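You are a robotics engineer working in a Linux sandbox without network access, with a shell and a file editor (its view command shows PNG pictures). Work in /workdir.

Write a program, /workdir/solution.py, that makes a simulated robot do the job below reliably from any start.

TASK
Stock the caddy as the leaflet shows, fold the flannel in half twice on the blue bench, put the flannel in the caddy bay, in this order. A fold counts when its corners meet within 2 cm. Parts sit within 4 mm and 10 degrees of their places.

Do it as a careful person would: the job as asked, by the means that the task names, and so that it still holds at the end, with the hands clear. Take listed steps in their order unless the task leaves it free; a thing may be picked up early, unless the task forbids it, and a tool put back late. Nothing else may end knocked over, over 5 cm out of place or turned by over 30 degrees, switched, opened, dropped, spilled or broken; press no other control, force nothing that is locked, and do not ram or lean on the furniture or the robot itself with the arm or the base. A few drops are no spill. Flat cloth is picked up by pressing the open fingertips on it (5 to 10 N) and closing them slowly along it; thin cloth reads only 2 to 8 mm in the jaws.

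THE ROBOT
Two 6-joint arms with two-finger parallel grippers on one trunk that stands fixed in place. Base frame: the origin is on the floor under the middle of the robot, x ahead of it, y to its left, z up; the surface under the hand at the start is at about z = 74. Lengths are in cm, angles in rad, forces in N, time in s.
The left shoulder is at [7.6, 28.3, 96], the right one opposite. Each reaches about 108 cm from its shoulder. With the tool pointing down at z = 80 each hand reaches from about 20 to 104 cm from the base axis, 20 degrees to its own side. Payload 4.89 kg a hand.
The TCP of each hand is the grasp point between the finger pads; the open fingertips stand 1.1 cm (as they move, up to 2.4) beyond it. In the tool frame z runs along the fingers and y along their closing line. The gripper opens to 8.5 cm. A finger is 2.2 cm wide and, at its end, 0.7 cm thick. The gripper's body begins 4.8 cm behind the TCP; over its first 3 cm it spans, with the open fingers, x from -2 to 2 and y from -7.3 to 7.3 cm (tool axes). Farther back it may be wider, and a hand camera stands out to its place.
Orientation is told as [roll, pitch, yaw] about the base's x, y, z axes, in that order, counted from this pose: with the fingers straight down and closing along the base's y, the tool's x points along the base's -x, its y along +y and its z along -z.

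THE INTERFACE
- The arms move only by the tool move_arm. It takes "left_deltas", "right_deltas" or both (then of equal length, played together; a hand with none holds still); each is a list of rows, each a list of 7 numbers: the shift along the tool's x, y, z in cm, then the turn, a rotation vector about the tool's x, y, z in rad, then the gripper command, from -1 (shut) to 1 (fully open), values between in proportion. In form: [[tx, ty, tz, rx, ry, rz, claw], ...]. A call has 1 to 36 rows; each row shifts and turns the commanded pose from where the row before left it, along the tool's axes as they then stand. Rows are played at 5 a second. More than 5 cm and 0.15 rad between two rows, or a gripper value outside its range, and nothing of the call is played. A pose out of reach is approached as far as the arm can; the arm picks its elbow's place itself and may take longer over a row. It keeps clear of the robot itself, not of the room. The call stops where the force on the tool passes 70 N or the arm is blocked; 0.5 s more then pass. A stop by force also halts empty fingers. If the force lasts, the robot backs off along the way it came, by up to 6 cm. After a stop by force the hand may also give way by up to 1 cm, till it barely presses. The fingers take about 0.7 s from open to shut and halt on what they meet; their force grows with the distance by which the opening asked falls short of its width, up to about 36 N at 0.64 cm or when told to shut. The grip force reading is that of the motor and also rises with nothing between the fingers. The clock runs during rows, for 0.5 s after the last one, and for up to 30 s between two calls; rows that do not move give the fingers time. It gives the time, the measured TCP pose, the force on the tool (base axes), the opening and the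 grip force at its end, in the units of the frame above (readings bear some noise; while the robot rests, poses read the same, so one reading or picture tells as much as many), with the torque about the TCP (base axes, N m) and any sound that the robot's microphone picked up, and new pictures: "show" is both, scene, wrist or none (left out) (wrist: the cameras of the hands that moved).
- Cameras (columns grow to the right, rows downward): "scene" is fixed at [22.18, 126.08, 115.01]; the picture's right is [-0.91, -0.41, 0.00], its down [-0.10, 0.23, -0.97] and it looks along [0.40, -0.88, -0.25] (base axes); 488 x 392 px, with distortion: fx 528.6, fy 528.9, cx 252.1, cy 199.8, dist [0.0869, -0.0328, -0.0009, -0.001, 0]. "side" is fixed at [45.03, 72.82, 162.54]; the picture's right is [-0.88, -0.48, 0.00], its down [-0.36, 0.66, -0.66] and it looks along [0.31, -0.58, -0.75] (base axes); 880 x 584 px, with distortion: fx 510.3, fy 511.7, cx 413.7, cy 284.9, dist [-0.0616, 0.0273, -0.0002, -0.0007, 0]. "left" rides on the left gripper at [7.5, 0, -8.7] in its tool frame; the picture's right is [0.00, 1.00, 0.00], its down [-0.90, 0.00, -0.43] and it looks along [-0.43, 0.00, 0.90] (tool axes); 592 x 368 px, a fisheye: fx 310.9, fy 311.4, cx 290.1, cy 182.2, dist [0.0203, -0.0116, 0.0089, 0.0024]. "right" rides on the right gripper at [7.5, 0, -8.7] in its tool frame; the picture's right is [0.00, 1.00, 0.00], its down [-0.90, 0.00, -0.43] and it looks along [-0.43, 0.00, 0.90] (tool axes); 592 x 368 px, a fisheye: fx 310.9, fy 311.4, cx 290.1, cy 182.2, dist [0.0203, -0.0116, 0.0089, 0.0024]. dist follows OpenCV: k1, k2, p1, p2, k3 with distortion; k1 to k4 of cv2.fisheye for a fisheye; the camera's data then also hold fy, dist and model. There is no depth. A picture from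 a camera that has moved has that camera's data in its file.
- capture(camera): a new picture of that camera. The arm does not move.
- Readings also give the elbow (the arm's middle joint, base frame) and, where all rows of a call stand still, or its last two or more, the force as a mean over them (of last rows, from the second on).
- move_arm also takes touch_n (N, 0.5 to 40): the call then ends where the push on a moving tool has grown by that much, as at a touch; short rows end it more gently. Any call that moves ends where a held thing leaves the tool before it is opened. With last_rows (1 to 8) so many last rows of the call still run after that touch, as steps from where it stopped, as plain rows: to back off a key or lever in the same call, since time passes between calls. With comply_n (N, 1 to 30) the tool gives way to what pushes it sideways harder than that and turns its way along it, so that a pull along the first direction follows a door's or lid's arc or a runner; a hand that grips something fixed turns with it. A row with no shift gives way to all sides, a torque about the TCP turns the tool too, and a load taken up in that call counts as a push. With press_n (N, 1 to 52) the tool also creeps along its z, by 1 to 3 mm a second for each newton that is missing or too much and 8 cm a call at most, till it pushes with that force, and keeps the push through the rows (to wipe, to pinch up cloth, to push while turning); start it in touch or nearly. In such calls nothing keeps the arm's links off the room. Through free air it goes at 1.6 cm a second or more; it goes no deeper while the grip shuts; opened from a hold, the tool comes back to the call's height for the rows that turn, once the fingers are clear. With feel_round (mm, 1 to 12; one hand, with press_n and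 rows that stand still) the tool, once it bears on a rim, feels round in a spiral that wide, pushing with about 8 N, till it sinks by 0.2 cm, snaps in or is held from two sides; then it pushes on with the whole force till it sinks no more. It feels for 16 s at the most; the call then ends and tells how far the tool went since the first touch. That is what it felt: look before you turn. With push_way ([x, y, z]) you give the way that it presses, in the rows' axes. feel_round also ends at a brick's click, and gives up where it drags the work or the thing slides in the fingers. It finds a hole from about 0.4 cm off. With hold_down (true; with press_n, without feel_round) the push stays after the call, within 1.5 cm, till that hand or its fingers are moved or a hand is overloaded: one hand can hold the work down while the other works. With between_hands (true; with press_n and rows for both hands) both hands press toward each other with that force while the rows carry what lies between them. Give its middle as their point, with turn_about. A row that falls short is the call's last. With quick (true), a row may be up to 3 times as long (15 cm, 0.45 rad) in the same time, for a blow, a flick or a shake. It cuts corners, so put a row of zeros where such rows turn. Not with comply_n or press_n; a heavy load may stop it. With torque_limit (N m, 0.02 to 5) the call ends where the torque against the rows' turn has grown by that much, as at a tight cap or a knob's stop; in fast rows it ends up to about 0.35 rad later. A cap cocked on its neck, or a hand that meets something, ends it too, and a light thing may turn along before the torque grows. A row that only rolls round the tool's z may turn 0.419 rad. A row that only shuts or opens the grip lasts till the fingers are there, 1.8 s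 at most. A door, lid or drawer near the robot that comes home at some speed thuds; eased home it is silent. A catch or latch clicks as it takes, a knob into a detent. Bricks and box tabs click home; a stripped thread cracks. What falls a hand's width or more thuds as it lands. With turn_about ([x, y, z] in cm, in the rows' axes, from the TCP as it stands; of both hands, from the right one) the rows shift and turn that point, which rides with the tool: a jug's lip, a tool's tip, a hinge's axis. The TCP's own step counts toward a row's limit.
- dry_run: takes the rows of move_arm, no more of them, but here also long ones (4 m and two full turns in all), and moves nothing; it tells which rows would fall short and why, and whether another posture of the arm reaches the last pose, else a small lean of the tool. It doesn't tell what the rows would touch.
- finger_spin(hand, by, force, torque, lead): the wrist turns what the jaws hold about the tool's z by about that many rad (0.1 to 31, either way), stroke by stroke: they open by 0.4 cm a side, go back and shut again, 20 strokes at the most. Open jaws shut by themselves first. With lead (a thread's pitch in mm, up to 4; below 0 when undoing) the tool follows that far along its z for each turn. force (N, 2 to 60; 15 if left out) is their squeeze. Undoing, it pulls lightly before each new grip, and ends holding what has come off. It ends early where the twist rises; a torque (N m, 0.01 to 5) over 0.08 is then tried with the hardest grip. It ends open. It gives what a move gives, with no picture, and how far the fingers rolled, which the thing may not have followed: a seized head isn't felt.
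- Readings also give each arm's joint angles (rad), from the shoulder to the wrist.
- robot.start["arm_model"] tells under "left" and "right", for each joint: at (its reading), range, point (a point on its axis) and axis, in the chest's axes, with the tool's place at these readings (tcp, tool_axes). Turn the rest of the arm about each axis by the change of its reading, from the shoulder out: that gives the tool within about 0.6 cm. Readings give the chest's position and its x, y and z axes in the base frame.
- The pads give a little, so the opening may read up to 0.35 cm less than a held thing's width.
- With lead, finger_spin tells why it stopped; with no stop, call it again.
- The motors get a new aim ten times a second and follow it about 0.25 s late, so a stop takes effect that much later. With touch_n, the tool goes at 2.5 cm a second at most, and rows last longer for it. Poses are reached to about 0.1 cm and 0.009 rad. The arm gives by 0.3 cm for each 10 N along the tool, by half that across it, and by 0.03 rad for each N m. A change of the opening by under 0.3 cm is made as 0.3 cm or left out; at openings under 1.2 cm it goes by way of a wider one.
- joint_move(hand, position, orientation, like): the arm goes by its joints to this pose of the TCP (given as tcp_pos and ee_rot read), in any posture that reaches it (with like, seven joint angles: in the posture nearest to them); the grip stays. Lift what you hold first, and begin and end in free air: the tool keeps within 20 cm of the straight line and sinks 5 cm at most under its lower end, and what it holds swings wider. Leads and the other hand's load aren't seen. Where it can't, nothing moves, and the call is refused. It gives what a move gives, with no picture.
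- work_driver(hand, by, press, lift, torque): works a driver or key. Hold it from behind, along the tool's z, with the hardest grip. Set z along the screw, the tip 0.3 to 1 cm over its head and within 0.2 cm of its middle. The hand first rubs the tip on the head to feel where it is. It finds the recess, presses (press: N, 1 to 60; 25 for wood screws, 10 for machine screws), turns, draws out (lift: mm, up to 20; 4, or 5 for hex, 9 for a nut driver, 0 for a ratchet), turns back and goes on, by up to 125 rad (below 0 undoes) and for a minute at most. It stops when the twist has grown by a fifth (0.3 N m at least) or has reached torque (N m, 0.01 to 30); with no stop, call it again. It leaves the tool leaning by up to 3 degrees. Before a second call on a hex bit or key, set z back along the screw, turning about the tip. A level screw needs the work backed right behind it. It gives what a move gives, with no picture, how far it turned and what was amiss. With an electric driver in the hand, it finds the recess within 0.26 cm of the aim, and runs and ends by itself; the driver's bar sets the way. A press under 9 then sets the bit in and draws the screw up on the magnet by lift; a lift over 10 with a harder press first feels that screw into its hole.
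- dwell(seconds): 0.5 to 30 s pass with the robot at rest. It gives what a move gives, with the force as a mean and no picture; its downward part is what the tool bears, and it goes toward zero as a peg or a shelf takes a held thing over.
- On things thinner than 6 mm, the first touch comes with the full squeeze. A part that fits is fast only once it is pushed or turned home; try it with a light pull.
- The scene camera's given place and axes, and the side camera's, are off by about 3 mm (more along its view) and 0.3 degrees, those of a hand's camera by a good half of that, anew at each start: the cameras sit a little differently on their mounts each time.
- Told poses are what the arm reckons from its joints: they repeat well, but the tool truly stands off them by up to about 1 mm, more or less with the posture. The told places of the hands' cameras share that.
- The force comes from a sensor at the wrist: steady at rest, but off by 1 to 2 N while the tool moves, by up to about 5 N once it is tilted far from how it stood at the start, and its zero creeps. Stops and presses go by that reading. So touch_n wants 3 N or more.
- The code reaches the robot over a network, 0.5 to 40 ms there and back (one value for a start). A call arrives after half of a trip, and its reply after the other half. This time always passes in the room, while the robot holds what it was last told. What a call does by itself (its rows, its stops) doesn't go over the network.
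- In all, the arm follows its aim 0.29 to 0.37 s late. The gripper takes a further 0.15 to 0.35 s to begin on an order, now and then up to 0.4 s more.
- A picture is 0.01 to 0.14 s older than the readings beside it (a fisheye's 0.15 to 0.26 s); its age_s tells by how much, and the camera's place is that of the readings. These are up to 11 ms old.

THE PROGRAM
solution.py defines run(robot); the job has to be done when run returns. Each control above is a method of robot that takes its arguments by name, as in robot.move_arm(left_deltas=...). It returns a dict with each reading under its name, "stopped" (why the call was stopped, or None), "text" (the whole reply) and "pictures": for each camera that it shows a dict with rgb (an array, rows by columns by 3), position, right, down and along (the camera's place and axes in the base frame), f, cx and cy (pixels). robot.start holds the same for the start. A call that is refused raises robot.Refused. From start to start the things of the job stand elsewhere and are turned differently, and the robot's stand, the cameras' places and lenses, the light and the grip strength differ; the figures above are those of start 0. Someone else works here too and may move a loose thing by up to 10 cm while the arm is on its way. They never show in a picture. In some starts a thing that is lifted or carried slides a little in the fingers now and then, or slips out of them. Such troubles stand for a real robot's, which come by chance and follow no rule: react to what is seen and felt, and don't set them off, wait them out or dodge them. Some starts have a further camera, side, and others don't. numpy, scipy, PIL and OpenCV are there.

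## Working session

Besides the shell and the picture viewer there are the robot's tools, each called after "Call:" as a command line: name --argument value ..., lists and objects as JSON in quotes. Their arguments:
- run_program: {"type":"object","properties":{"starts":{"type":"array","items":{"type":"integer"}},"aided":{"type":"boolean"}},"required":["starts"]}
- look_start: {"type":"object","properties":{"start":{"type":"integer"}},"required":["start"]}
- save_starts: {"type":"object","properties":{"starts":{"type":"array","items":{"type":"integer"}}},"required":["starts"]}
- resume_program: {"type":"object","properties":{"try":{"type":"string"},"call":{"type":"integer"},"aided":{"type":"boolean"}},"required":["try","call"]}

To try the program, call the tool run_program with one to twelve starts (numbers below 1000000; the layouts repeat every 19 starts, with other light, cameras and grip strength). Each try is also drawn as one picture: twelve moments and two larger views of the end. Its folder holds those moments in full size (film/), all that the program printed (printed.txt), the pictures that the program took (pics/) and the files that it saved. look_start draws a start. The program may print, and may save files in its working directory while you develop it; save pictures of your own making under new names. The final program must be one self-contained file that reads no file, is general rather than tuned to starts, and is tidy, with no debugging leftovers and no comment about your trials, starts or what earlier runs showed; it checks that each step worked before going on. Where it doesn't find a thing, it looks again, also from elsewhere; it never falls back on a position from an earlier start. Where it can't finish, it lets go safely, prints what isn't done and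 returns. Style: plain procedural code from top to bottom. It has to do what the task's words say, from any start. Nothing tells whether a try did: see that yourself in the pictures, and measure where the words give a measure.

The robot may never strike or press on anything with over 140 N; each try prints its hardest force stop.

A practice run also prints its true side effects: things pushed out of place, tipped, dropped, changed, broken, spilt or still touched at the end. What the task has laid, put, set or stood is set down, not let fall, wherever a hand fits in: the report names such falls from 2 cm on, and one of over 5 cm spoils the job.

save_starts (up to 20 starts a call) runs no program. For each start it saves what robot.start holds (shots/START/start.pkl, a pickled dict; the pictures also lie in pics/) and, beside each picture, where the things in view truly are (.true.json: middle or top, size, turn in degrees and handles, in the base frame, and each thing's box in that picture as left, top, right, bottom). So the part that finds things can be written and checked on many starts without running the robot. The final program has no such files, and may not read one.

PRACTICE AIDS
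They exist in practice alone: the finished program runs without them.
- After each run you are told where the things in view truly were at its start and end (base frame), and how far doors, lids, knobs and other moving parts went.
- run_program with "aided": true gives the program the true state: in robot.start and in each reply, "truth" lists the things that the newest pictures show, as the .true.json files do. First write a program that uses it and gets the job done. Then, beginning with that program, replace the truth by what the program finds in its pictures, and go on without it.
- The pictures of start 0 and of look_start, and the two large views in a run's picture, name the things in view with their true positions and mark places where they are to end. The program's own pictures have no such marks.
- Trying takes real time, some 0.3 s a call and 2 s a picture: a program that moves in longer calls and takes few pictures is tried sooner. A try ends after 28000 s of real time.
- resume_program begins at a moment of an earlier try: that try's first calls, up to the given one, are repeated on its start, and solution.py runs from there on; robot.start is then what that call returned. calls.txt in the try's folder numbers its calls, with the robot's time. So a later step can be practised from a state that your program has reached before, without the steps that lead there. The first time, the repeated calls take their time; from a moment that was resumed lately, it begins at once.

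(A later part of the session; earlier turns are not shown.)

View /workdir/v/a.png

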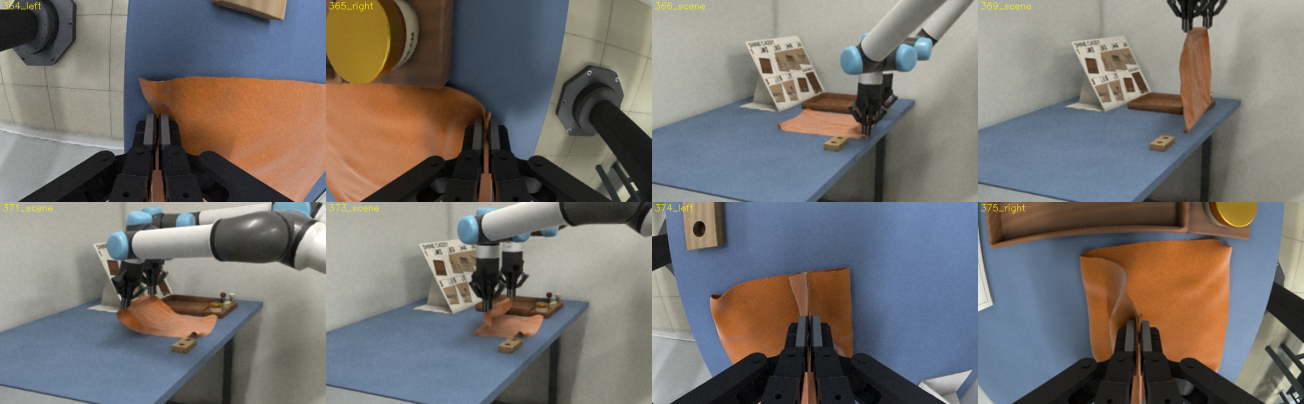

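```bash
cd /workdir && ls && wc -l src/*.py
```

```text
all.py
build.py
dev
devcam.py
lg.sh
mont.py
off.py
pics
runs
shots
show.py
solution.py
src
src_old1
src_old2
src_old3
start0
t1.py
t10.py
t11.py
t12.py
t2.py
t3.py
t4.py
t5.py
t6.py
t7.py
t8.py
t9.py
truth.py
v
  372 src/a_core.py
  108 src/b_caddy.py
  145 src/c_parts.py
  285 src/d_stock.py
  143 src/e_flannel.py
  215 src/f_spread.py
   65 src/g_fold.py
 1333 total
```

```bash
cd /workdir && cat src/a_core.py
```

```text
"""Stock the shoe-shine caddy, spread and fold the flannel, and lay it in the caddy's bay.

Lengths are in cm, angles in rad, all in the base frame. Everything is found with the hand cameras.
"""
import math
import time, pickle  #DEV

import cv2
import numpy as np
from scipy import ndimage
from scipy.optimize import least_squares
from scipy.spatial.transform import Rotation

BENCH_Z = 74.0
UP = np.array([0.0, 0.0, 1.0])
DOWN = np.diag([-1.0, 1.0, -1.0])
HANDS = ("left", "right")
OTHER = {"left": "right", "right": "left"}
SIDE = {"left": 1.0, "right": -1.0}
CAMERA_AT = np.array([7.5, 0.0, -8.7])
OPEN = 8.5

state = {}
np.set_printoptions(precision=2, suppress=True, linewidth=200)  #DEV
def log(*a):  #DEV
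    if 'logf' in state: print(f"[{state['reply']['time']:.0f}|{state['calls']}|{time.time()-state['t0']:.0f}]", *a, file=state['logf'], flush=True)  #DEV
def ft(tag, snap=False):  #DEV
    if snap:  #DEV
        r = state["robot"].capture(camera="scene"); state["calls"] += 1  #DEV
        if r.get("truth"): state["T"].update({t["name"]: t for t in r["truth"]})  #DEV
    f = state["T"].get("flannel")  #DEV
    if f and "own_corners" in f: c = np.array(f["own_corners"]); log("FT", tag, c.tolist(), "open", f["lies_open"], "top", f["top_z"], "sides", np.linalg.norm(c - np.roll(c, 1, 0), axis=1).round(1), np.linalg.norm(c[:2] - c[2:], axis=1).round(1)); return c  #DEV


def keep(tag):  #DEV
    pickle.dump({k: v for k, v in state.items() if k not in ("robot", "logf", "reply", "pose", "t0")}, open(f"s{state['calls']:04d}.pkl", "wb")); log("KEEP", tag, state["calls"])  #DEV
def restore(robot, path):  #DEV
    begin(robot); state.update(pickle.load(open("/workdir/runs/" + path, "rb"))); note(robot.start); state["calls"] -= 1  #DEV
class Trouble(Exception):
    """A step did not work out."""


# ---------------------------------------------------------------- geometry

def unit(v):
    return np.asarray(v, float) / (np.linalg.norm(v) + 1e-12)


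def heading(angle):
    return np.array([math.cos(angle), math.sin(angle)])


def bearing(v):
    return math.atan2(v[1], v[0])


def across(v):
    return np.array([-v[1], v[0]])


def wrap(angle, period=2 * math.pi):
    return (angle + period / 2) % period - period / 2


def at_height(xy, z):
    return np.array([xy[0], xy[1], z], float)


def spin(rotvec):
    return Rotation.from_rotvec(rotvec).as_matrix()


def angle_between(a, b):
    return Rotation.from_matrix(a.T @ b).magnitude()


def tool_axes(yaw=0.0, lean=(0.0, 0.0)):
    """Fingers down, turned by yaw, then their tips swung toward `lean` by its length."""
    return spin([lean[1], -lean[0], 0.0]) @ spin(yaw * UP) @ DOWN


def yaw_and_lean(axes):
    lean = unit(axes[:2, 2]) * math.acos(np.clip(-axes[2, 2], -1, 1))
    return bearing((spin([-lean[1], lean[0], 0.0]) @ axes @ DOWN)[:, 0]), lean


def tip_length(width):
    """How far the fingertips stand beyond the TCP at this opening."""
    return math.sqrt(5.73 ** 2 - (width / 2 - 0.54) ** 2) - 3.27


def shoulder(hand):
    return np.array([6.0, 42.0 * SIDE[hand], 96.0])


def arm_plane(hand, position, axes):
    """The wrist's place as seen from the shoulder, and the bearing of the upright plane in which the arm swings."""
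    wrist = position - 24.2 * axes[:, 2] - shoulder(hand)
    return wrist, bearing(wrist) + SIDE[hand] * math.asin(13.4 / max(np.hypot(*wrist[:2]), 30.0))


def spare_reach(hand, position, axes):
    """Length left in the arm at this pose; negative where the pose cannot be taken."""
    wrist, plane = arm_plane(hand, position, axes)
    normal = at_height(across(heading(plane)), 0)
    link = np.cross(axes[:, 2], normal)
    if np.hypot(*wrist[:2]) < 30 or np.linalg.norm(link) < 0.35 or abs(wrap(yaw_and_lean(axes)[0] - plane)) > 2.8:
        return -1.0
    return 81.7 - np.linalg.norm(wrist - (wrist @ normal) * normal - 10.0 * unit(link))


def arm_balls(hand, position, axes):
    """Rows of (x, y, z, radius) that cover the gripper, its camera, the wrist and the end of the forearm."""
    wrist, plane = arm_plane(hand, position, axes)
    normal = at_height(across(heading(plane)), 0)
    link = unit(np.cross(axes[:, 2], normal))
    knee = wrist - 10.0 * link
    forearm = knee + SIDE[hand] * 13.4 * normal
    rods = [(wrist, knee - 4.0 * link, 4.5), (knee, forearm, 5.0), (forearm, 0.7 * forearm + 5.0 * UP, 4.5)]
    rods = [(start + shoulder(hand), end + shoulder(hand), radius) for start, end, radius in rods]
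    rods += [(position + axes @ start, position + axes @ end, radius) for start, end, radius in (
        ((0, -2.5, 0), (0, 2.5, 0), 2.0), ((0, -5.0, -4.5), (0, 5.0, -4.5), 2.3), ((0, 0, -8), (0, 0, -28), 4.2),
        ((4, 0, -12), CAMERA_AT, 2.5), ((-4.5, 0, -10.5), (-4.5, 0, -13), 2.2))]
    return np.vstack([np.c_[np.linspace(start, end, 6), np.full(6, radius)] for start, end, radius in rods])


def gap_between(first, second):
    """The least distance between two sets of balls."""
    return (np.linalg.norm(first[:, None, :3] - second[:, :3], axis=-1) - first[:, None, 3] - second[:, 3]).min()


def outward(hand, xy):
    return unit(np.asarray(xy)[:2] - shoulder(hand)[:2])


# ---------------------------------------------------------------- moving the arms

def note(reply):
    state["reply"] = reply
    state["calls"] += 1  #DEV
    if reply.get("truth"): state["T"].update({t["name"]: t for t in reply["truth"]})  #DEV
    for hand in HANDS:
        axes = Rotation.from_euler("xyz", reply[hand + "_ee_rot"]).as_matrix() @ DOWN
        state["pose"][hand] = (np.array(reply[hand + "_tcp_pos"], float), axes)
    return reply


def begin(robot):
    state.update(robot=robot, pose={}, mount={hand: np.zeros(6) for hand in HANDS})
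    state.update(calls=-1, T={}, t0=time.time(), logf=open("log.txt", "w"), shots=0)  #DEV
    note(robot.start)
    state["asked"] = {hand: min(opening(hand), OPEN) for hand in HANDS}


def place_of(hand):
    return state["pose"][hand][0]


def axes_of(hand):
    return state["pose"][hand][1]


def opening(hand):
    return state["reply"][hand + "_width"]


def play(tracks, **options):
    """Plays lists of (position, axes, opening), one entry a row. Tells whether nothing stopped them."""
    count = max(len(track) for track in tracks.values())
    tracks = {hand: track + track[-1:] * (count - len(track)) for hand, track in tracks.items()}
    before = dict(state["pose"])
    for first in range(0, count, 36):
        deltas = {}
        for hand, track in tracks.items():
            rows = []
            for position, axes, width in track[first:first + 36]:
                last_position, last_axes = before[hand]
                turn = Rotation.from_matrix(last_axes.T @ axes).as_rotvec()
                row = [*last_axes.T @ (position - last_position), *turn, np.clip(2 * width / OPEN - 1, -1, 1)]
                rows.append([float(value) for value in row])
                before[hand] = (position, axes)
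                state["asked"][hand] = width
            deltas[hand + "_deltas"] = rows
        reply = note(state["robot"].move_arm(**deltas, show="none", **options))
        for h in tracks: log("   mv", h, place_of(h), "err", place_of(h) - before[h][0], f"{angle_between(axes_of(h), before[h][1]):.3f}", "ypl", np.r_[yaw_and_lean(axes_of(h))], "F", reply[h + "_contact_force"], "M", np.round(100 * axes_of(h).T @ reply[h + "_moment"], 1), "w", opening(h), reply[h + "_grip_force"], (reply["stopped"] or "")[:110], options or "", [v for k, v in reply.items() if "sound" in k or "heard" in k] or "")  #DEV
        if not reply["stopped"] and max(np.linalg.norm(place_of(hand) - before[hand][0]) for hand in tracks) > 1.5: log("TEXT", reply["text"][:600].replace("\n", " "))  #DEV
        if reply["stopped"] or max(np.linalg.norm(place_of(hand) - before[hand][0]) for hand in tracks) > 2.0:
            return False
    return True


def travel(ways, step=4.0, rest=0, **options):
    """Takes the hands together through lists of (position, axes, opening); None keeps a value."""
    now = {hand: (*state["pose"][hand], state["asked"][hand]) for hand in ways}
    tracks = {hand: [] for hand in ways}
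    for index in range(max(len(way) for way in ways.values())):
        goals, count = {}, 1
        for hand, way in ways.items():
            wish = (*way[min(index, len(way) - 1)], None, None, None)
            goals[hand] = [old if new is None else new for old, new in zip(now[hand], wish)]
            turn = np.r_[yaw_and_lean(goals[hand][1])] - np.r_[yaw_and_lean(now[hand][1])]
            count = max(count, math.ceil(np.linalg.norm(goals[hand][0] - now[hand][0]) / step),
                        math.ceil((abs(turn[0]) + np.linalg.norm(turn[1:])) / 0.14))
        for hand in ways:
            start, end = (np.r_[(pose[0], *yaw_and_lean(pose[1]))] for pose in (now[hand], goals[hand]))
            for mix in np.linspace(start, end, count + 1)[1:]:
                tracks[hand].append((mix[:3], tool_axes(mix[3], mix[4:]), goals[hand][2]))
        now = goals
    return play({hand: track + track[-1:] * rest for hand, track in tracks.items()}, **options)


def move(hand, position=None, axes=None, width=None, **options):
    return travel({hand: [(position, axes, width)]}, **options)


def settle(hand, position, axes):
    """Trims away what is left of the pose error."""
    for _ in range(4):
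        tip_error = place_of(hand) - position + 5 * (axes_of(hand) - axes)[:, 2]
        if np.linalg.norm(tip_error) < 0.04 and angle_between(axes_of(hand), axes) < 0.006:
            break
        move(hand, position, axes, rest=1)


def route(hand, position, axes, height, width=None):
    """Way points that go up to `height`, across and down again."""
    start = place_of(hand)
    way = [(at_height(start, height),)] if start[2] < height - 0.5 else []
    way.append((at_height(position, max(height, position[2])), axes, width))
    return way + ([(position,)] if position[2] < height else [])


def park(*hands):
    rests = {hand: np.array([46.0, 50.0 * SIDE[hand], 104.0]) for hand in hands}
    ways = {hand: route(hand, rest, tool_axes(), BENCH_Z + 14) for hand, rest in rests.items() if np.linalg.norm(place_of(hand) - rest) > 1}
    if ways:
        travel(ways, step=4.8)


# ---------------------------------------------------------------- pictures

def mounted(view, mount):
    """The camera's place and axes, corrected for how it sits on the hand."""
    position, axes = view["told"]
    return {**view, "position": position + axes @ mount[:3], "axes": axes @ spin(mount[3:])}


def project(view, points):
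    local = (np.asarray(points, float) - view["position"]) @ view["axes"]
    radius = np.hypot(local[..., 0], local[..., 1]) + 1e-9
    angle = np.arctan2(radius, local[..., 2])
    bent = angle * np.polyval([*view["dist"][::-1], 1.0], angle ** 2)
    return view["centre"] + view["focal"] * local[..., :2] * (bent / radius)[..., None]


def rays(view, pixels):
    flat = (np.asarray(pixels, float) - view["centre"]) / view["focal"]
    bent = np.linalg.norm(flat, axis=-1) + 1e-9
    angle = bent
    for _ in range(5):
        angle = bent / np.polyval([*view["dist"][::-1], 1.0], angle ** 2)
    local = np.concatenate([flat * (np.sin(angle) / bent)[..., None], np.cos(angle)[..., None]], -1)
    return local @ view["axes"].T


def on_level(view, pixels, z):
    ray = rays(view, pixels)
    return view["position"] + ray * ((z - view["position"][2]) / np.minimum(ray[..., 2], -1e-3))[..., None]


def sample(image, pixels, outside=0.0):
    return ndimage.map_coordinates(np.asarray(image, np.float32), [pixels[..., 1], pixels[..., 0]], order=1, cval=outside)


def box_points(xs, ys, zs):
    return np.array([[x, y, z] for x in xs for y in ys for z in zs], float)


def hull_mask(view, clouds, margin=0):
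    mask = np.zeros(view["rgb"].shape[:2], np.uint8)
    for cloud in clouds:
        cv2.fillConvexPoly(mask, cv2.convexHull(np.round(project(view, cloud)).astype(np.int32)), 1)
    return cv2.dilate(mask, disc(margin)) > 0


def disc(radius):
    return cv2.getStructuringElement(cv2.MORPH_ELLIPSE, (2 * int(radius) + 1,) * 2)


def finger_clouds(position, axes, width):
    """Convex point sets that cover the fingers and their links."""
    half, tip, clouds = width / 2, tip_length(width), []
    for side in (-1, 1):
        end = box_points((-1.1, 1.1), (side * half, side * (half + 0.75)), (tip,))
        root = box_points((-1.1, 1.1), (side * half, side * (half + 1.3)), (tip - 3.8,))
        knuckle = box_points((-1.9, 1.9), (side * (half + 0.1), side * (half + 3.3)), (tip - 3.9,))
        base = box_points((-2.0, 2.0), (side * 0.5, side * 7.0), (-4.8, -7.0))
        clouds += [np.vstack([end, root]), np.vstack([knuckle, base])]
    return [position + cloud @ axes.T for cloud in clouds]


def make_view(picture, hand, pose, width):
    """A picture with its camera, and with its colours taken relative to the bench's blue."""
    axes = np.array([picture["right"], picture["down"], picture["along"]], float).T
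    view = mounted({"rgb": np.asarray(picture["rgb"]), "told": (np.array(picture["position"], float), axes),
                    "centre": np.array([picture["cx"], picture["cy"]]), "dist": list(picture["dist"]),
                    "focal": np.array([picture["f"], picture["fy"]]), "pose": pose}, state["mount"][hand])
    colour = cv2.GaussianBlur(view["rgb"].astype(np.float32), (0, 0), 0.8) + 1
    blue = (colour[..., 2] > 1.3 * colour[..., 0]) & (colour[..., 2] > 1.1 * colour[..., 1]) & (colour[..., 2] > 40)
    if blue.mean() > 0.04 or ("blue", hand) not in state:
        state["blue", hand] = np.median(colour[blue], 0) if blue.any() else np.array([70.0, 87.0, 107.0])
    colour /= state["blue", hand]
    logs = np.log(colour)
    view.update(colour=colour, red=logs[..., 0] - logs[..., 1], blue=logs[..., 2] - logs[..., 1], light=logs[..., 1])
    view["seen"] = ~hull_mask(view, finger_clouds(*pose, width), 7)
    view["bench"] = (np.abs(view["red"] - view["blue"]) < 0.2) & (np.abs(view["blue"]) < 0.14) & view["seen"]
    return view


def look(hand):
    reply = state["robot"].capture(camera=hand)
    picture = reply["pictures"][hand]
    state["calls"] += 1; state["shots"] += 1  #DEV
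    if reply.get("truth"): state["T"].update({t["name"]: t for t in reply["truth"]})  #DEV
    pickle.dump((picture, hand, state["pose"][hand], opening(hand), state["mount"][hand], reply.get("truth")), open(f"v{state['calls']:04d}.pkl", "wb"))  #DEV
    log("   look", hand)  #DEV
    return make_view(picture, hand, state["pose"][hand], opening(hand))


def camera_pose(camera, yaw=0.0, lean=(0.0, 0.0)):
    axes = tool_axes(yaw, lean)
    return np.asarray(camera, float) - axes @ CAMERA_AT, axes


# ---------------------------------------------------------------- maps of the bench

CELL = 0.25
MAP_ORIGIN = np.array([40.0, -80.0])
MAP_XY = MAP_ORIGIN + CELL * np.stack(np.mgrid[:380, :640], -1)


def to_map(view, image, z=BENCH_Z):
    points = np.concatenate([MAP_XY, np.full(MAP_XY.shape[:2] + (1,), z)], -1)
    return sample(image, project(view, points))


def map_value(grid, xy, outside=0.0):
    return sample(grid, ((np.asarray(xy)[..., :2] - MAP_ORIGIN) / CELL)[..., ::-1], outside)


def largest(mask):
    labels, count = ndimage.label(mask)
    return labels == 1 + np.argmax(np.bincount(labels.ravel())[1:]) if count else np.zeros_like(mask, bool)


def filled_hull(mask):
    hull = np.zeros(mask.shape, np.uint8)
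    if mask.any():
        cv2.fillConvexPoly(hull, cv2.convexHull(np.argwhere(mask)[:, ::-1].astype(np.int32)), 1)
    return hull > 0


def bare_bench(views):
    """Map of where some picture shows the bare blue top."""
    bare = np.any([to_map(view, view["bench"]) > 0.5 for view in views], 0).astype(np.uint8)
    return cv2.morphologyEx(cv2.morphologyEx(bare, cv2.MORPH_CLOSE, disc(1)), cv2.MORPH_OPEN, disc(2)) > 0


def depth_inside(mask):
    return ndimage.distance_transform_edt(mask) * CELL
```

```bash
cd /workdir && cat src/e_flannel.py src/f_spread.py
```

```text
# ---------------------------------------------------------------- seeing the flannel

SHEET = 30.0
STRIDE = 0.1


def flannel_mask(view):
    """The flannel's pixels. Its sheen is as pale as the caddy's wood, so before the caddy only full orange counts."""
    warm = view["colour"][..., 0] - view["colour"][..., 2]
    level = np.maximum(cv2.dilate(warm, disc(4)), 0.5 * np.exp(view["light"]))
    solid = (warm > 0.45 * level) | (view["red"] - view["blue"] > 0.9)
    orange = cv2.morphologyEx(coloured(view, "flannel").astype(np.uint8), cv2.MORPH_OPEN, disc(2)) > 0
    caddy = hull_mask(view, caddy_clouds(), 4)
    pale = cv2.morphologyEx(((view["red"] > 0.4) & (view["blue"] < -0.25) & ~caddy).astype(np.uint8), cv2.MORPH_OPEN, disc(2))
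    labels, count = ndimage.label(solid & (cv2.dilate(pale | orange, disc(5)) > 0) & view["seen"])
    votes = np.bincount(labels[orange & (view["red"] > 0.62)], minlength=count + 1) * (np.arange(count + 1) > 0)
    return ndimage.binary_fill_holes(labels == votes.argmax()) & (votes.max() > 60)


def flannel_outline(views):
    """Evenly spaced points round the flannel, anticlockwise, and whether bare bench is seen beside each."""
    masks = [flannel_mask(view) for view in views]
    spots = np.vstack([on_level(view, np.argwhere(mask)[::9, ::-1], BENCH_Z) for view, mask in zip(views, masks)])
    if len(spots) < 30:
        raise Trouble("the flannel is not in sight")
    origin = np.median(spots, 0) - [35.0, 35.0, -0.1]
    cells = origin + STRIDE * np.stack([*np.mgrid[:700, :700], np.zeros((700, 700))], -1)
    cloth, bare = False, False
    for view, mask in zip(views, masks):
        pixels = project(view, cells)
        share = sample(cv2.GaussianBlur(mask.astype(np.float32), (0, 0), 0.7), pixels)
        blue = cv2.dilate(((view["red"] - view["blue"] < 0.25) & (view["light"] > -0.9) & view["seen"]).astype(np.uint8), disc(3))
        clear = cv2.erode(view["seen"].astype(np.uint8), disc(4), borderValue=0)
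        cloth, bare = cloth | (share > 0.5), bare | ((share <= 0.5) & (sample(blue & clear, pixels) > 0.5))
    sheet = largest((cv2.morphologyEx(cloth.astype(np.uint8), cv2.MORPH_CLOSE, disc(10)) > 0) & ~bare).astype(np.uint8)
    if sheet.sum() * STRIDE ** 2 < 10:
        raise Trouble("the flannel is not in sight")
    border = max(cv2.findContours(sheet, cv2.RETR_EXTERNAL, cv2.CHAIN_APPROX_NONE)[0], key=len)[:, 0]
    if cv2.contourArea(border, True) > 0:
        border = border[::-1]
    real = sample(cv2.dilate(bare.astype(np.uint8), disc(2)), border)
    points = origin[:2] + STRIDE * ndimage.gaussian_filter1d(border[:, ::-1].astype(float), 1.5, axis=0, mode="wrap")
    run = np.r_[0, np.cumsum(np.linalg.norm(np.diff(points, axis=0), axis=1))]
    even = np.arange(0, run[-1], STRIDE)
    return np.stack([np.interp(even, run, axis) for axis in points.T], 1), np.interp(even, run, real) > 0.99


def fit_line(points):
    """A point on the line, its direction from the first point to the last, and the scatter about it."""
    middle = points.mean(0)
    _, sizes, directions = np.linalg.svd(points - middle, full_matrices=False)
    return middle, directions[0] * np.sign(directions[0] @ (points[-1] - points[0])), sizes[1] / math.sqrt(len(points))


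def straight_run(points, real, index, way, skip):
    """The line that the outline follows from `skip` points past the index on, and for how long."""
    cells = (index + way * np.arange(skip, 300)) % len(points)
    line, length = fit_line(points[cells[:20]]), 20
    for end in range(25, len(cells), 5):
        longer = fit_line(points[cells[:end]])
        stray = abs((points[cells[end]] - longer[0]) @ across(longer[1]))
        if longer[2] > 0.06 + 0.0012 * end or stray > 0.25 + 0.003 * end or not real[cells[end]]:
            break
        line, length = longer if end <= 70 else line, end
    return (*line, (skip + length) * STRIDE, real[cells[:20]].mean())


def corner_at(points, real, index, skip):
    """The corner that two straight runs make round this point, or None."""
    first, out, rough, length, seen = straight_run(points, real, index, 1, skip)
    second, home, other_rough, other_length, other_seen = straight_run(points, real, index, -1, skip)
    angle = wrap(bearing(home) - bearing(out))
    if not 0.6 < angle < 2.3 or min(seen, other_seen) < 0.7 or not real[index]:
        return None
    apex = first + out * np.linalg.solve(np.array([out, -home]).T, second - first)[0]
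    inward = unit(out + home)
    blunt = ((points[(index + np.arange(-20, 21)) % len(points)] - apex) @ inward).min()
    score = (0.1 * min(length, 8) + 0.1 * min(other_length, 8) - 2.0 * abs(angle - math.pi / 2)
             - 0.6 * abs(blunt - 0.25) - 3.0 * (rough + other_rough) - 0.01 * (skip - 8))
    return {"apex": apex, "tip": apex + (blunt - 0.2) * inward, "inward": inward, "arms": (out, home),
            "lengths": (length, other_length), "angle": angle, "blunt": blunt, "score": score}


def find_corners(points, real):
    """Places where the outline looks like a corner of the sheet, the likeliest first."""
    back, ahead = points - np.roll(points, 25, 0), np.roll(points, -25, 0) - points
    turn = wrap(np.arctan2(ahead[:, 1], ahead[:, 0]) - np.arctan2(back[:, 1], back[:, 0]))
    corners = []
    for index in np.nonzero((turn == ndimage.maximum_filter1d(turn, 41, mode="wrap")) & (turn > 0.7))[0]:
        fits = [corner for corner in (corner_at(points, real, index, skip) for skip in (8, 22)) if corner]
        corners += sorted(fits, key=lambda corner: -corner["score"])[:1]
    return sorted(corners, key=lambda corner: -corner["score"])


def edge_spot(points, index):
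    """A place on the outline and the way into the cloth there."""
    along = points[(index + 10) % len(points)] - points[index - 10]
    return {"tip": points[index], "inward": across(unit(along))}


def note_room(views):
    """Keeps a map of how far each place is from the things on the bench and from its edge."""
    cloth = np.any([to_map(view, flannel_mask(view)) > 0.5 for view in views], 0)
    free = bare_bench(views) | (cv2.dilate(cloth.astype(np.uint8), disc(2)) > 0)
    sightings = np.sum([to_map(view, cv2.erode(view["seen"].astype(np.uint8), disc(3), borderValue=0)) > 0.5 for view in views], 0)
    state["free"] = free | (state.get("free", sightings == 0) & (sightings < 2))
    taken = cv2.morphologyEx((state["top"] & ~state["free"]).astype(np.uint8), cv2.MORPH_OPEN, disc(5)) > 0
    taken |= caddy_map(0.0)
    state["room"] = depth_inside(~taken) - depth_inside(taken)
    state["inside"] = depth_inside(state["top"]) - depth_inside(~state["top"])


def watching_pose(hand, xy, distance):
    """A pose that has this place in the middle of the picture's free part."""
    for lean in np.arange(0.0, 1.0, 0.05):
        axes = tool_axes(0.0, lean * outward(hand, xy))
        position = at_height(xy, BENCH_Z) - distance * axes @ unit([-0.23, 0.0, 1.0]) - axes @ CAMERA_AT
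        if spare_reach(hand, position, axes) > 1.5:
            return position, axes
    raise Trouble("a place on the bench is out of reach")


def overview():
    """The flannel's outline as both hands see it from above."""
    for _ in range(3):
        xy = state["flannel"]
        goals = {hand: watching_pose(hand, [xy[0], np.clip(xy[1] + 11 * SIDE[hand], *sorted((-10 * SIDE[hand], 50 * SIDE[hand])))], 45.0)
                 for hand in HANDS}
        travel({hand: [(*goals[hand], OPEN)] for hand in HANDS}, step=4.8, rest=2)
        views = [look(hand) for hand in HANDS]
        try:
            points, real = flannel_outline(views)
        except Trouble:
            views = survey()
            points, real = flannel_outline(views)
        state["flannel"] = (points.min(0) + points.max(0)) / 2
        if np.linalg.norm(state["flannel"] - xy) < 7:
            break
    note_room(views)
    ft("overview")  #DEV
    return points, real
# ---------------------------------------------------------------- handling the flannel

TIP = 2.4
NIP = 3.4
INSET = 3.2
HANG = 33.0
AHEAD = np.array([1.0, 0.0])
LEFT = np.array([0.0, 1.0])


def tip_of(hand):
    return place_of(hand) + TIP * axes_of(hand)[:, 2]


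def yaw_of(hand):
    return yaw_and_lean(axes_of(hand))[0]


def holds(hand):
    return state["asked"][hand] == 0 and opening(hand) > 0.045


def standing(xy, height, yaw, lean):
    axes = tool_axes(yaw, lean)
    return at_height(xy, BENCH_Z + height) - TIP * axes[:, 2], axes


def tip_pose(hand, xy, height, yaw, tilt=(0.0, 0.0)):
    """The pose that has the fingertips there, tilted as asked, and leaning outward no more than the arm needs."""
    away = outward(hand, xy)
    for short in range(30):
        for lean in np.arange(0.0, 1.2, 0.02):
            if lean and np.linalg.norm(tilt + lean * away) > min(0.62 + 0.03 * height, 1.1):
                break
            pose = standing(xy[:2] - short * away, height, yaw, tilt + lean * away)
            if spare_reach(hand, *pose) > 1.5:
                return pose
    raise Trouble("the flannel is out of reach")


def tip_poses(points):
    """Poses for (xy, height, yaw, tilt) of one hand or both; two hands lean apart as far as they must to keep clear."""
    middle = np.mean([point[0][:2] for point in points.values()], 0)
    for apart in np.arange(0.0, 0.65, 0.05):
        poses = {hand: tip_pose(hand, xy, height, yaw, tilt + apart * unit(middle - xy[:2]))
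                 for hand, (xy, height, yaw, tilt) in points.items()}
        if len(poses) == 1 or gap_between(*(arm_balls(hand, *pose) for hand, pose in poses.items())) > 1.5:
            return poses
    raise Trouble("the arms would meet")


def guide(ways, **options):
    """Takes the fingertips through lists of (xy, height over the bench, yaw, tilt)."""
    stages = [tip_poses(dict(zip(ways, points))) for points in zip(*ways.values())]
    return travel({hand: [stage[hand] for stage in stages] for hand in ways}, **options)


def carry(ways, step=2.5, rest=1):
    """Guides the fingertips, and checks that the flannel came along."""
    arrived = guide(ways, step=step, rest=rest)
    if not all(holds(hand) for hand in ways):
        raise Trouble("the flannel slipped out of the fingers")
    if not arrived:
        raise Trouble("an arm was stopped while it carried the flannel")


def pinch_choices(hand, xy, closing, yaw_wish, turns):
    """(cost, pose) for the ways to stand both fingertips on the bench round this place, closing that way but for a turn."""
    choices = []
    for turn in turns:
        for flip in (-math.pi / 2, math.pi / 2):
            yaw = wrap(bearing(closing) + flip + turn)
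            for lean in np.arange(-0.56, 0.57, 0.07):
                position, axes = standing(xy, 0.0, yaw, lean * heading(yaw))
                if abs(yaw) < 2.9 and abs(yaw - yaw_wish) < 3.7 and spare_reach(hand, position + 3 * UP, axes) > 0.7:
                    choices.append((abs(turn) + abs(lean) + 2 * lean ** 2 + 0.1 * abs(yaw - yaw_wish), (position, axes)))
    return sorted(choices, key=lambda choice: choice[0])


def pinch_poses(spots, yaw_wishes, turns=(0.0,)):
    """The cheapest pinch poses at (xy, closing way) of one hand or both that keep the arms apart, as (cost, poses)."""
    choices = {hand: pinch_choices(hand, *spot, yaw_wishes[hand], turns)[:40] for hand, spot in spots.items()}
    if len(spots) == 1:
        return next(((cost, {hand: pose}) for hand in spots for cost, pose in choices[hand]), (math.inf, None))
    left, right = ([(cost, pose, arm_balls(hand, *pose)) for cost, pose in choices[hand]] for hand in HANDS)
    for first, second in sorted(((first, second) for first in left for second in right), key=lambda pair: pair[0][0] + pair[1][0]):
        if gap_between(first[2], second[2]) > 1.5:
            return first[0] + second[0], {"left": first[1], "right": second[1]}
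    return math.inf, None


def pinch(poses, width, press):
    """Presses the open fingertips on the cloth and closes them slowly. Gives the hands that caught none of it."""
    for hand, (position, axes) in poses.items():
        move(hand, position - 0.6 * UP, axes, step=0.3, touch_n=3.0)
    hs = {h: round(place_of(h)[2] - poses[h][0][2], 2) for h in poses}  #DEV
    widths = [width, width, *np.arange(width, 0.8, -0.35), 0.0, 0.0]
    play({hand: [(*state["pose"][hand], opened) for opened in widths] for hand in poses}, press_n=press)
    for h in poses: log("PINCH", h, tip_of(h)[:2], width, "h", hs[h], "w", opening(h), state["reply"][h + "_grip_force"], "ypl", np.r_[yaw_and_lean(axes_of(h))])  #DEV
    return [hand for hand in poses if not holds(hand)]


def come_over(poses, width, height):
    """Brings the open hands, each from its own side, to `height` above these poses."""
    def ways(aside, rise):
        return {hand: (position + TIP * axes[:, 2] + SIDE[hand] * aside * np.array([0, 1, 0]), rise, *yaw_and_lean(axes))
                for hand, (position, axes) in poses.items()}

    first = tip_poses(ways(7.0 * (len(poses) - 1), height + 9.0))
    if not travel({hand: [(*first[hand], width), (position + height * UP, axes)] for hand, (position, axes) in poses.items()}, step=3.5, rest=1):
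        raise Trouble("an arm was stopped on its way to the flannel")


def take(poses, width=NIP, press=8.0, height=3.0):
    """Pinches the flannel with each of these hands, a second time wider and harder where the first catches nothing."""
    if poses is None:
        raise Trouble("the flannel is out of reach")
    come_over(poses, width, height)
    missed = pinch(poses, width, press)
    if missed:
        travel({hand: [(place_of(hand) + 1.5 * UP,), (None, None, width + 1.0)] for hand in missed}, step=1.5, rest=2)
        missed = pinch({hand: poses[hand] for hand in missed}, width + 1.0, press + 4.0)
    if missed:
        raise Trouble("the fingers did not catch the flannel")


def release(*hands):
    """Opens the fingers and draws them back off the cloth."""
    travel({hand: [(None, None, 1.2), (place_of(hand) + 0.4 * UP, None, 2.8)] for hand in hands}, rest=3)
    travel({hand: [(place_of(hand) - 3.0 * axes_of(hand)[:, 2] + UP,)] for hand in hands}, step=1.8)
    aside = 6.0 * (len(hands) - 1)
    guide({hand: [(tip_of(hand)[:2] + aside * SIDE[hand] * LEFT, 13.0, yaw_of(hand), 0.0)] for hand in hands}, step=2.5)


def best_place(footprint, sweep, reached):
    """Where a footprint lies clear and on the bench, with a clear sweep, and each hand reaches its point of it; as (score, xy)."""
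    places = MAP_XY[::4, ::4].reshape(-1, 2)
    places = places[map_value(state["inside"], places, -9.0) > 0]
    room = map_value(state["room"], places[:, None] + np.vstack([footprint, sweep]), 9.0).min(1)
    inside = map_value(state["inside"], places[:, None] + footprint, -9.0).min(1)
    far = np.max([np.linalg.norm(places + offset - shoulder(hand)[:2], axis=1) for hand, offset in reached], 0)
    score = np.minimum(room, 5.0) + 2 * np.minimum(inside, 3.0) - 0.02 * far - 0.05 * np.abs(places[:, 1]) - 0.2 * np.maximum(far - 88, 0) - 2 * np.maximum(far - 101, 0)
    log("place", places[score.argmax()], "room %.1f inside %.1f far %.0f" % (room[score.argmax()], inside[score.argmax()], far[score.argmax()]))  #DEV
    return score.max(), places[score.argmax()]


def strip(way, runs, half_widths):
    """Points that cover a shape which lies along `way` and has these half widths."""
    return np.array([run * way + side * across(way) for run in np.linspace(runs[0], runs[-1], 2 + int((runs[-1] - runs[0]) / 2))
                     for side in np.linspace(-1, 1, 11) * np.interp(run, runs, half_widths)])


def lay_down(ends, yaws, way, length, floor=0.0, spare=5.0, tilts=(0.0, 0.55)):
    """Drags the cloth that hangs `length` below the fingertips onto the bench along `way`, and lets go at `ends`."""
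    def ways(*points):
        return {hand: [(end - run * way, floor + height, yaws[hand], -np.interp(share, (0, 1), tilts) * way) for run, height, share in points]
                for hand, end in ends.items()}

    carry(ways((length + spare + 1.5, length + 2.0, 0.0)), step=3.0, rest=4)
    ft("hang", True)  #DEV
    carry(ways((0.55 * length + 0.8 * spare, 0.55 * length, 0.33), (0.6 * spare, 2.2, 1.0), (0.0, 1.2, 1.0)), step=0.8 + length / 22)
    ft("laid", True)  #DEV
    release(*ends)


def span_held():
    return np.linalg.norm(tip_of("left") - tip_of("right"))


def side_by_side(xy, span, way):
    """Places for the hands to the left and right of xy, square to `way`."""
    return {hand: xy + SIDE[hand] * span / 2 * across(way) * np.sign(way[0]) for hand in HANDS}


def plan_lay(ways, depth, width, span):
    """The best of these ways to lay down a piece of that size with both hands, and where the hands then end."""
    plans = []
    for way in ways:
        footprint = strip(way, (-depth, 1.5), (width / 2, width / 2))
        reached = [*side_by_side(-(depth + 4.0) * way, span, way).items(), *side_by_side(5.0 * way, span, way).items()]
        plans.append((*best_place(footprint, footprint - 5.0 * way, reached), way))
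    _, end, way = max(plans, key=lambda plan: plan[0])
    state["flannel"] = end - depth / 2 * way
    return way, end


def lift_pair(length, way):
    """Lifts the flannel with both hands until it hangs free, and turns it square to `way`. Gives the hands' yaws."""
    gap = (tip_of("left") - tip_of("right"))[:2]
    middle, span = tip_of("right")[:2] + gap / 2, np.linalg.norm(gap) - 0.2
    turn = wrap(bearing(across(way) * np.sign(way[0])) - bearing(gap))
    yaws = {hand: np.clip(yaw_of(hand) + turn, -2.5, 2.5) for hand in HANDS}
    stages = [(0.0, min(length + 3.0, 18.0))] + [(share, length + 3.0) for share in (0.25, 0.5, 0.75, 1.0)]
    carry({hand: [(middle + share * (state["flannel"] - middle) + SIDE[hand] * span / 2 * heading(bearing(gap) + share * turn), height,
                   yaw_of(hand) + share * (yaws[hand] - yaw_of(hand)), 0.0) for share, height in stages] for hand in HANDS})
    return yaws


def lower_flannel():
    """After a mishap: lays down what the hands still hold and takes them up."""
    holding = [hand for hand in HANDS if holds(hand)]
    empty = [hand for hand in HANDS if hand not in holding]
    if empty:
        travel({hand: [(None, None, max(state["asked"][hand], 3.0))] for hand in empty}, rest=2)
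        travel({hand: [(*tip_pose(hand, tip_of(hand), max(tip_of(hand)[2] - BENCH_Z, 12.0), yaw_of(hand)), OPEN)] for hand in empty}, step=2.0)
        park(*empty)
    if holding and tip_of(holding[0])[2] > BENCH_Z + 4:
        state["flannel"] = state["lane"]
        apart = min(span_held(), 26.0) / 2 * (len(holding) - 1)
        travel({hand: [tip_pose(hand, state["lane"] + [run, apart * SIDE[hand]], height, yaw_of(hand))
                       for run, height in ((-8.0, HANG), (8.0, 3.0))] for hand in holding}, step=2.5)
    if holding:
        release(*holding)
```

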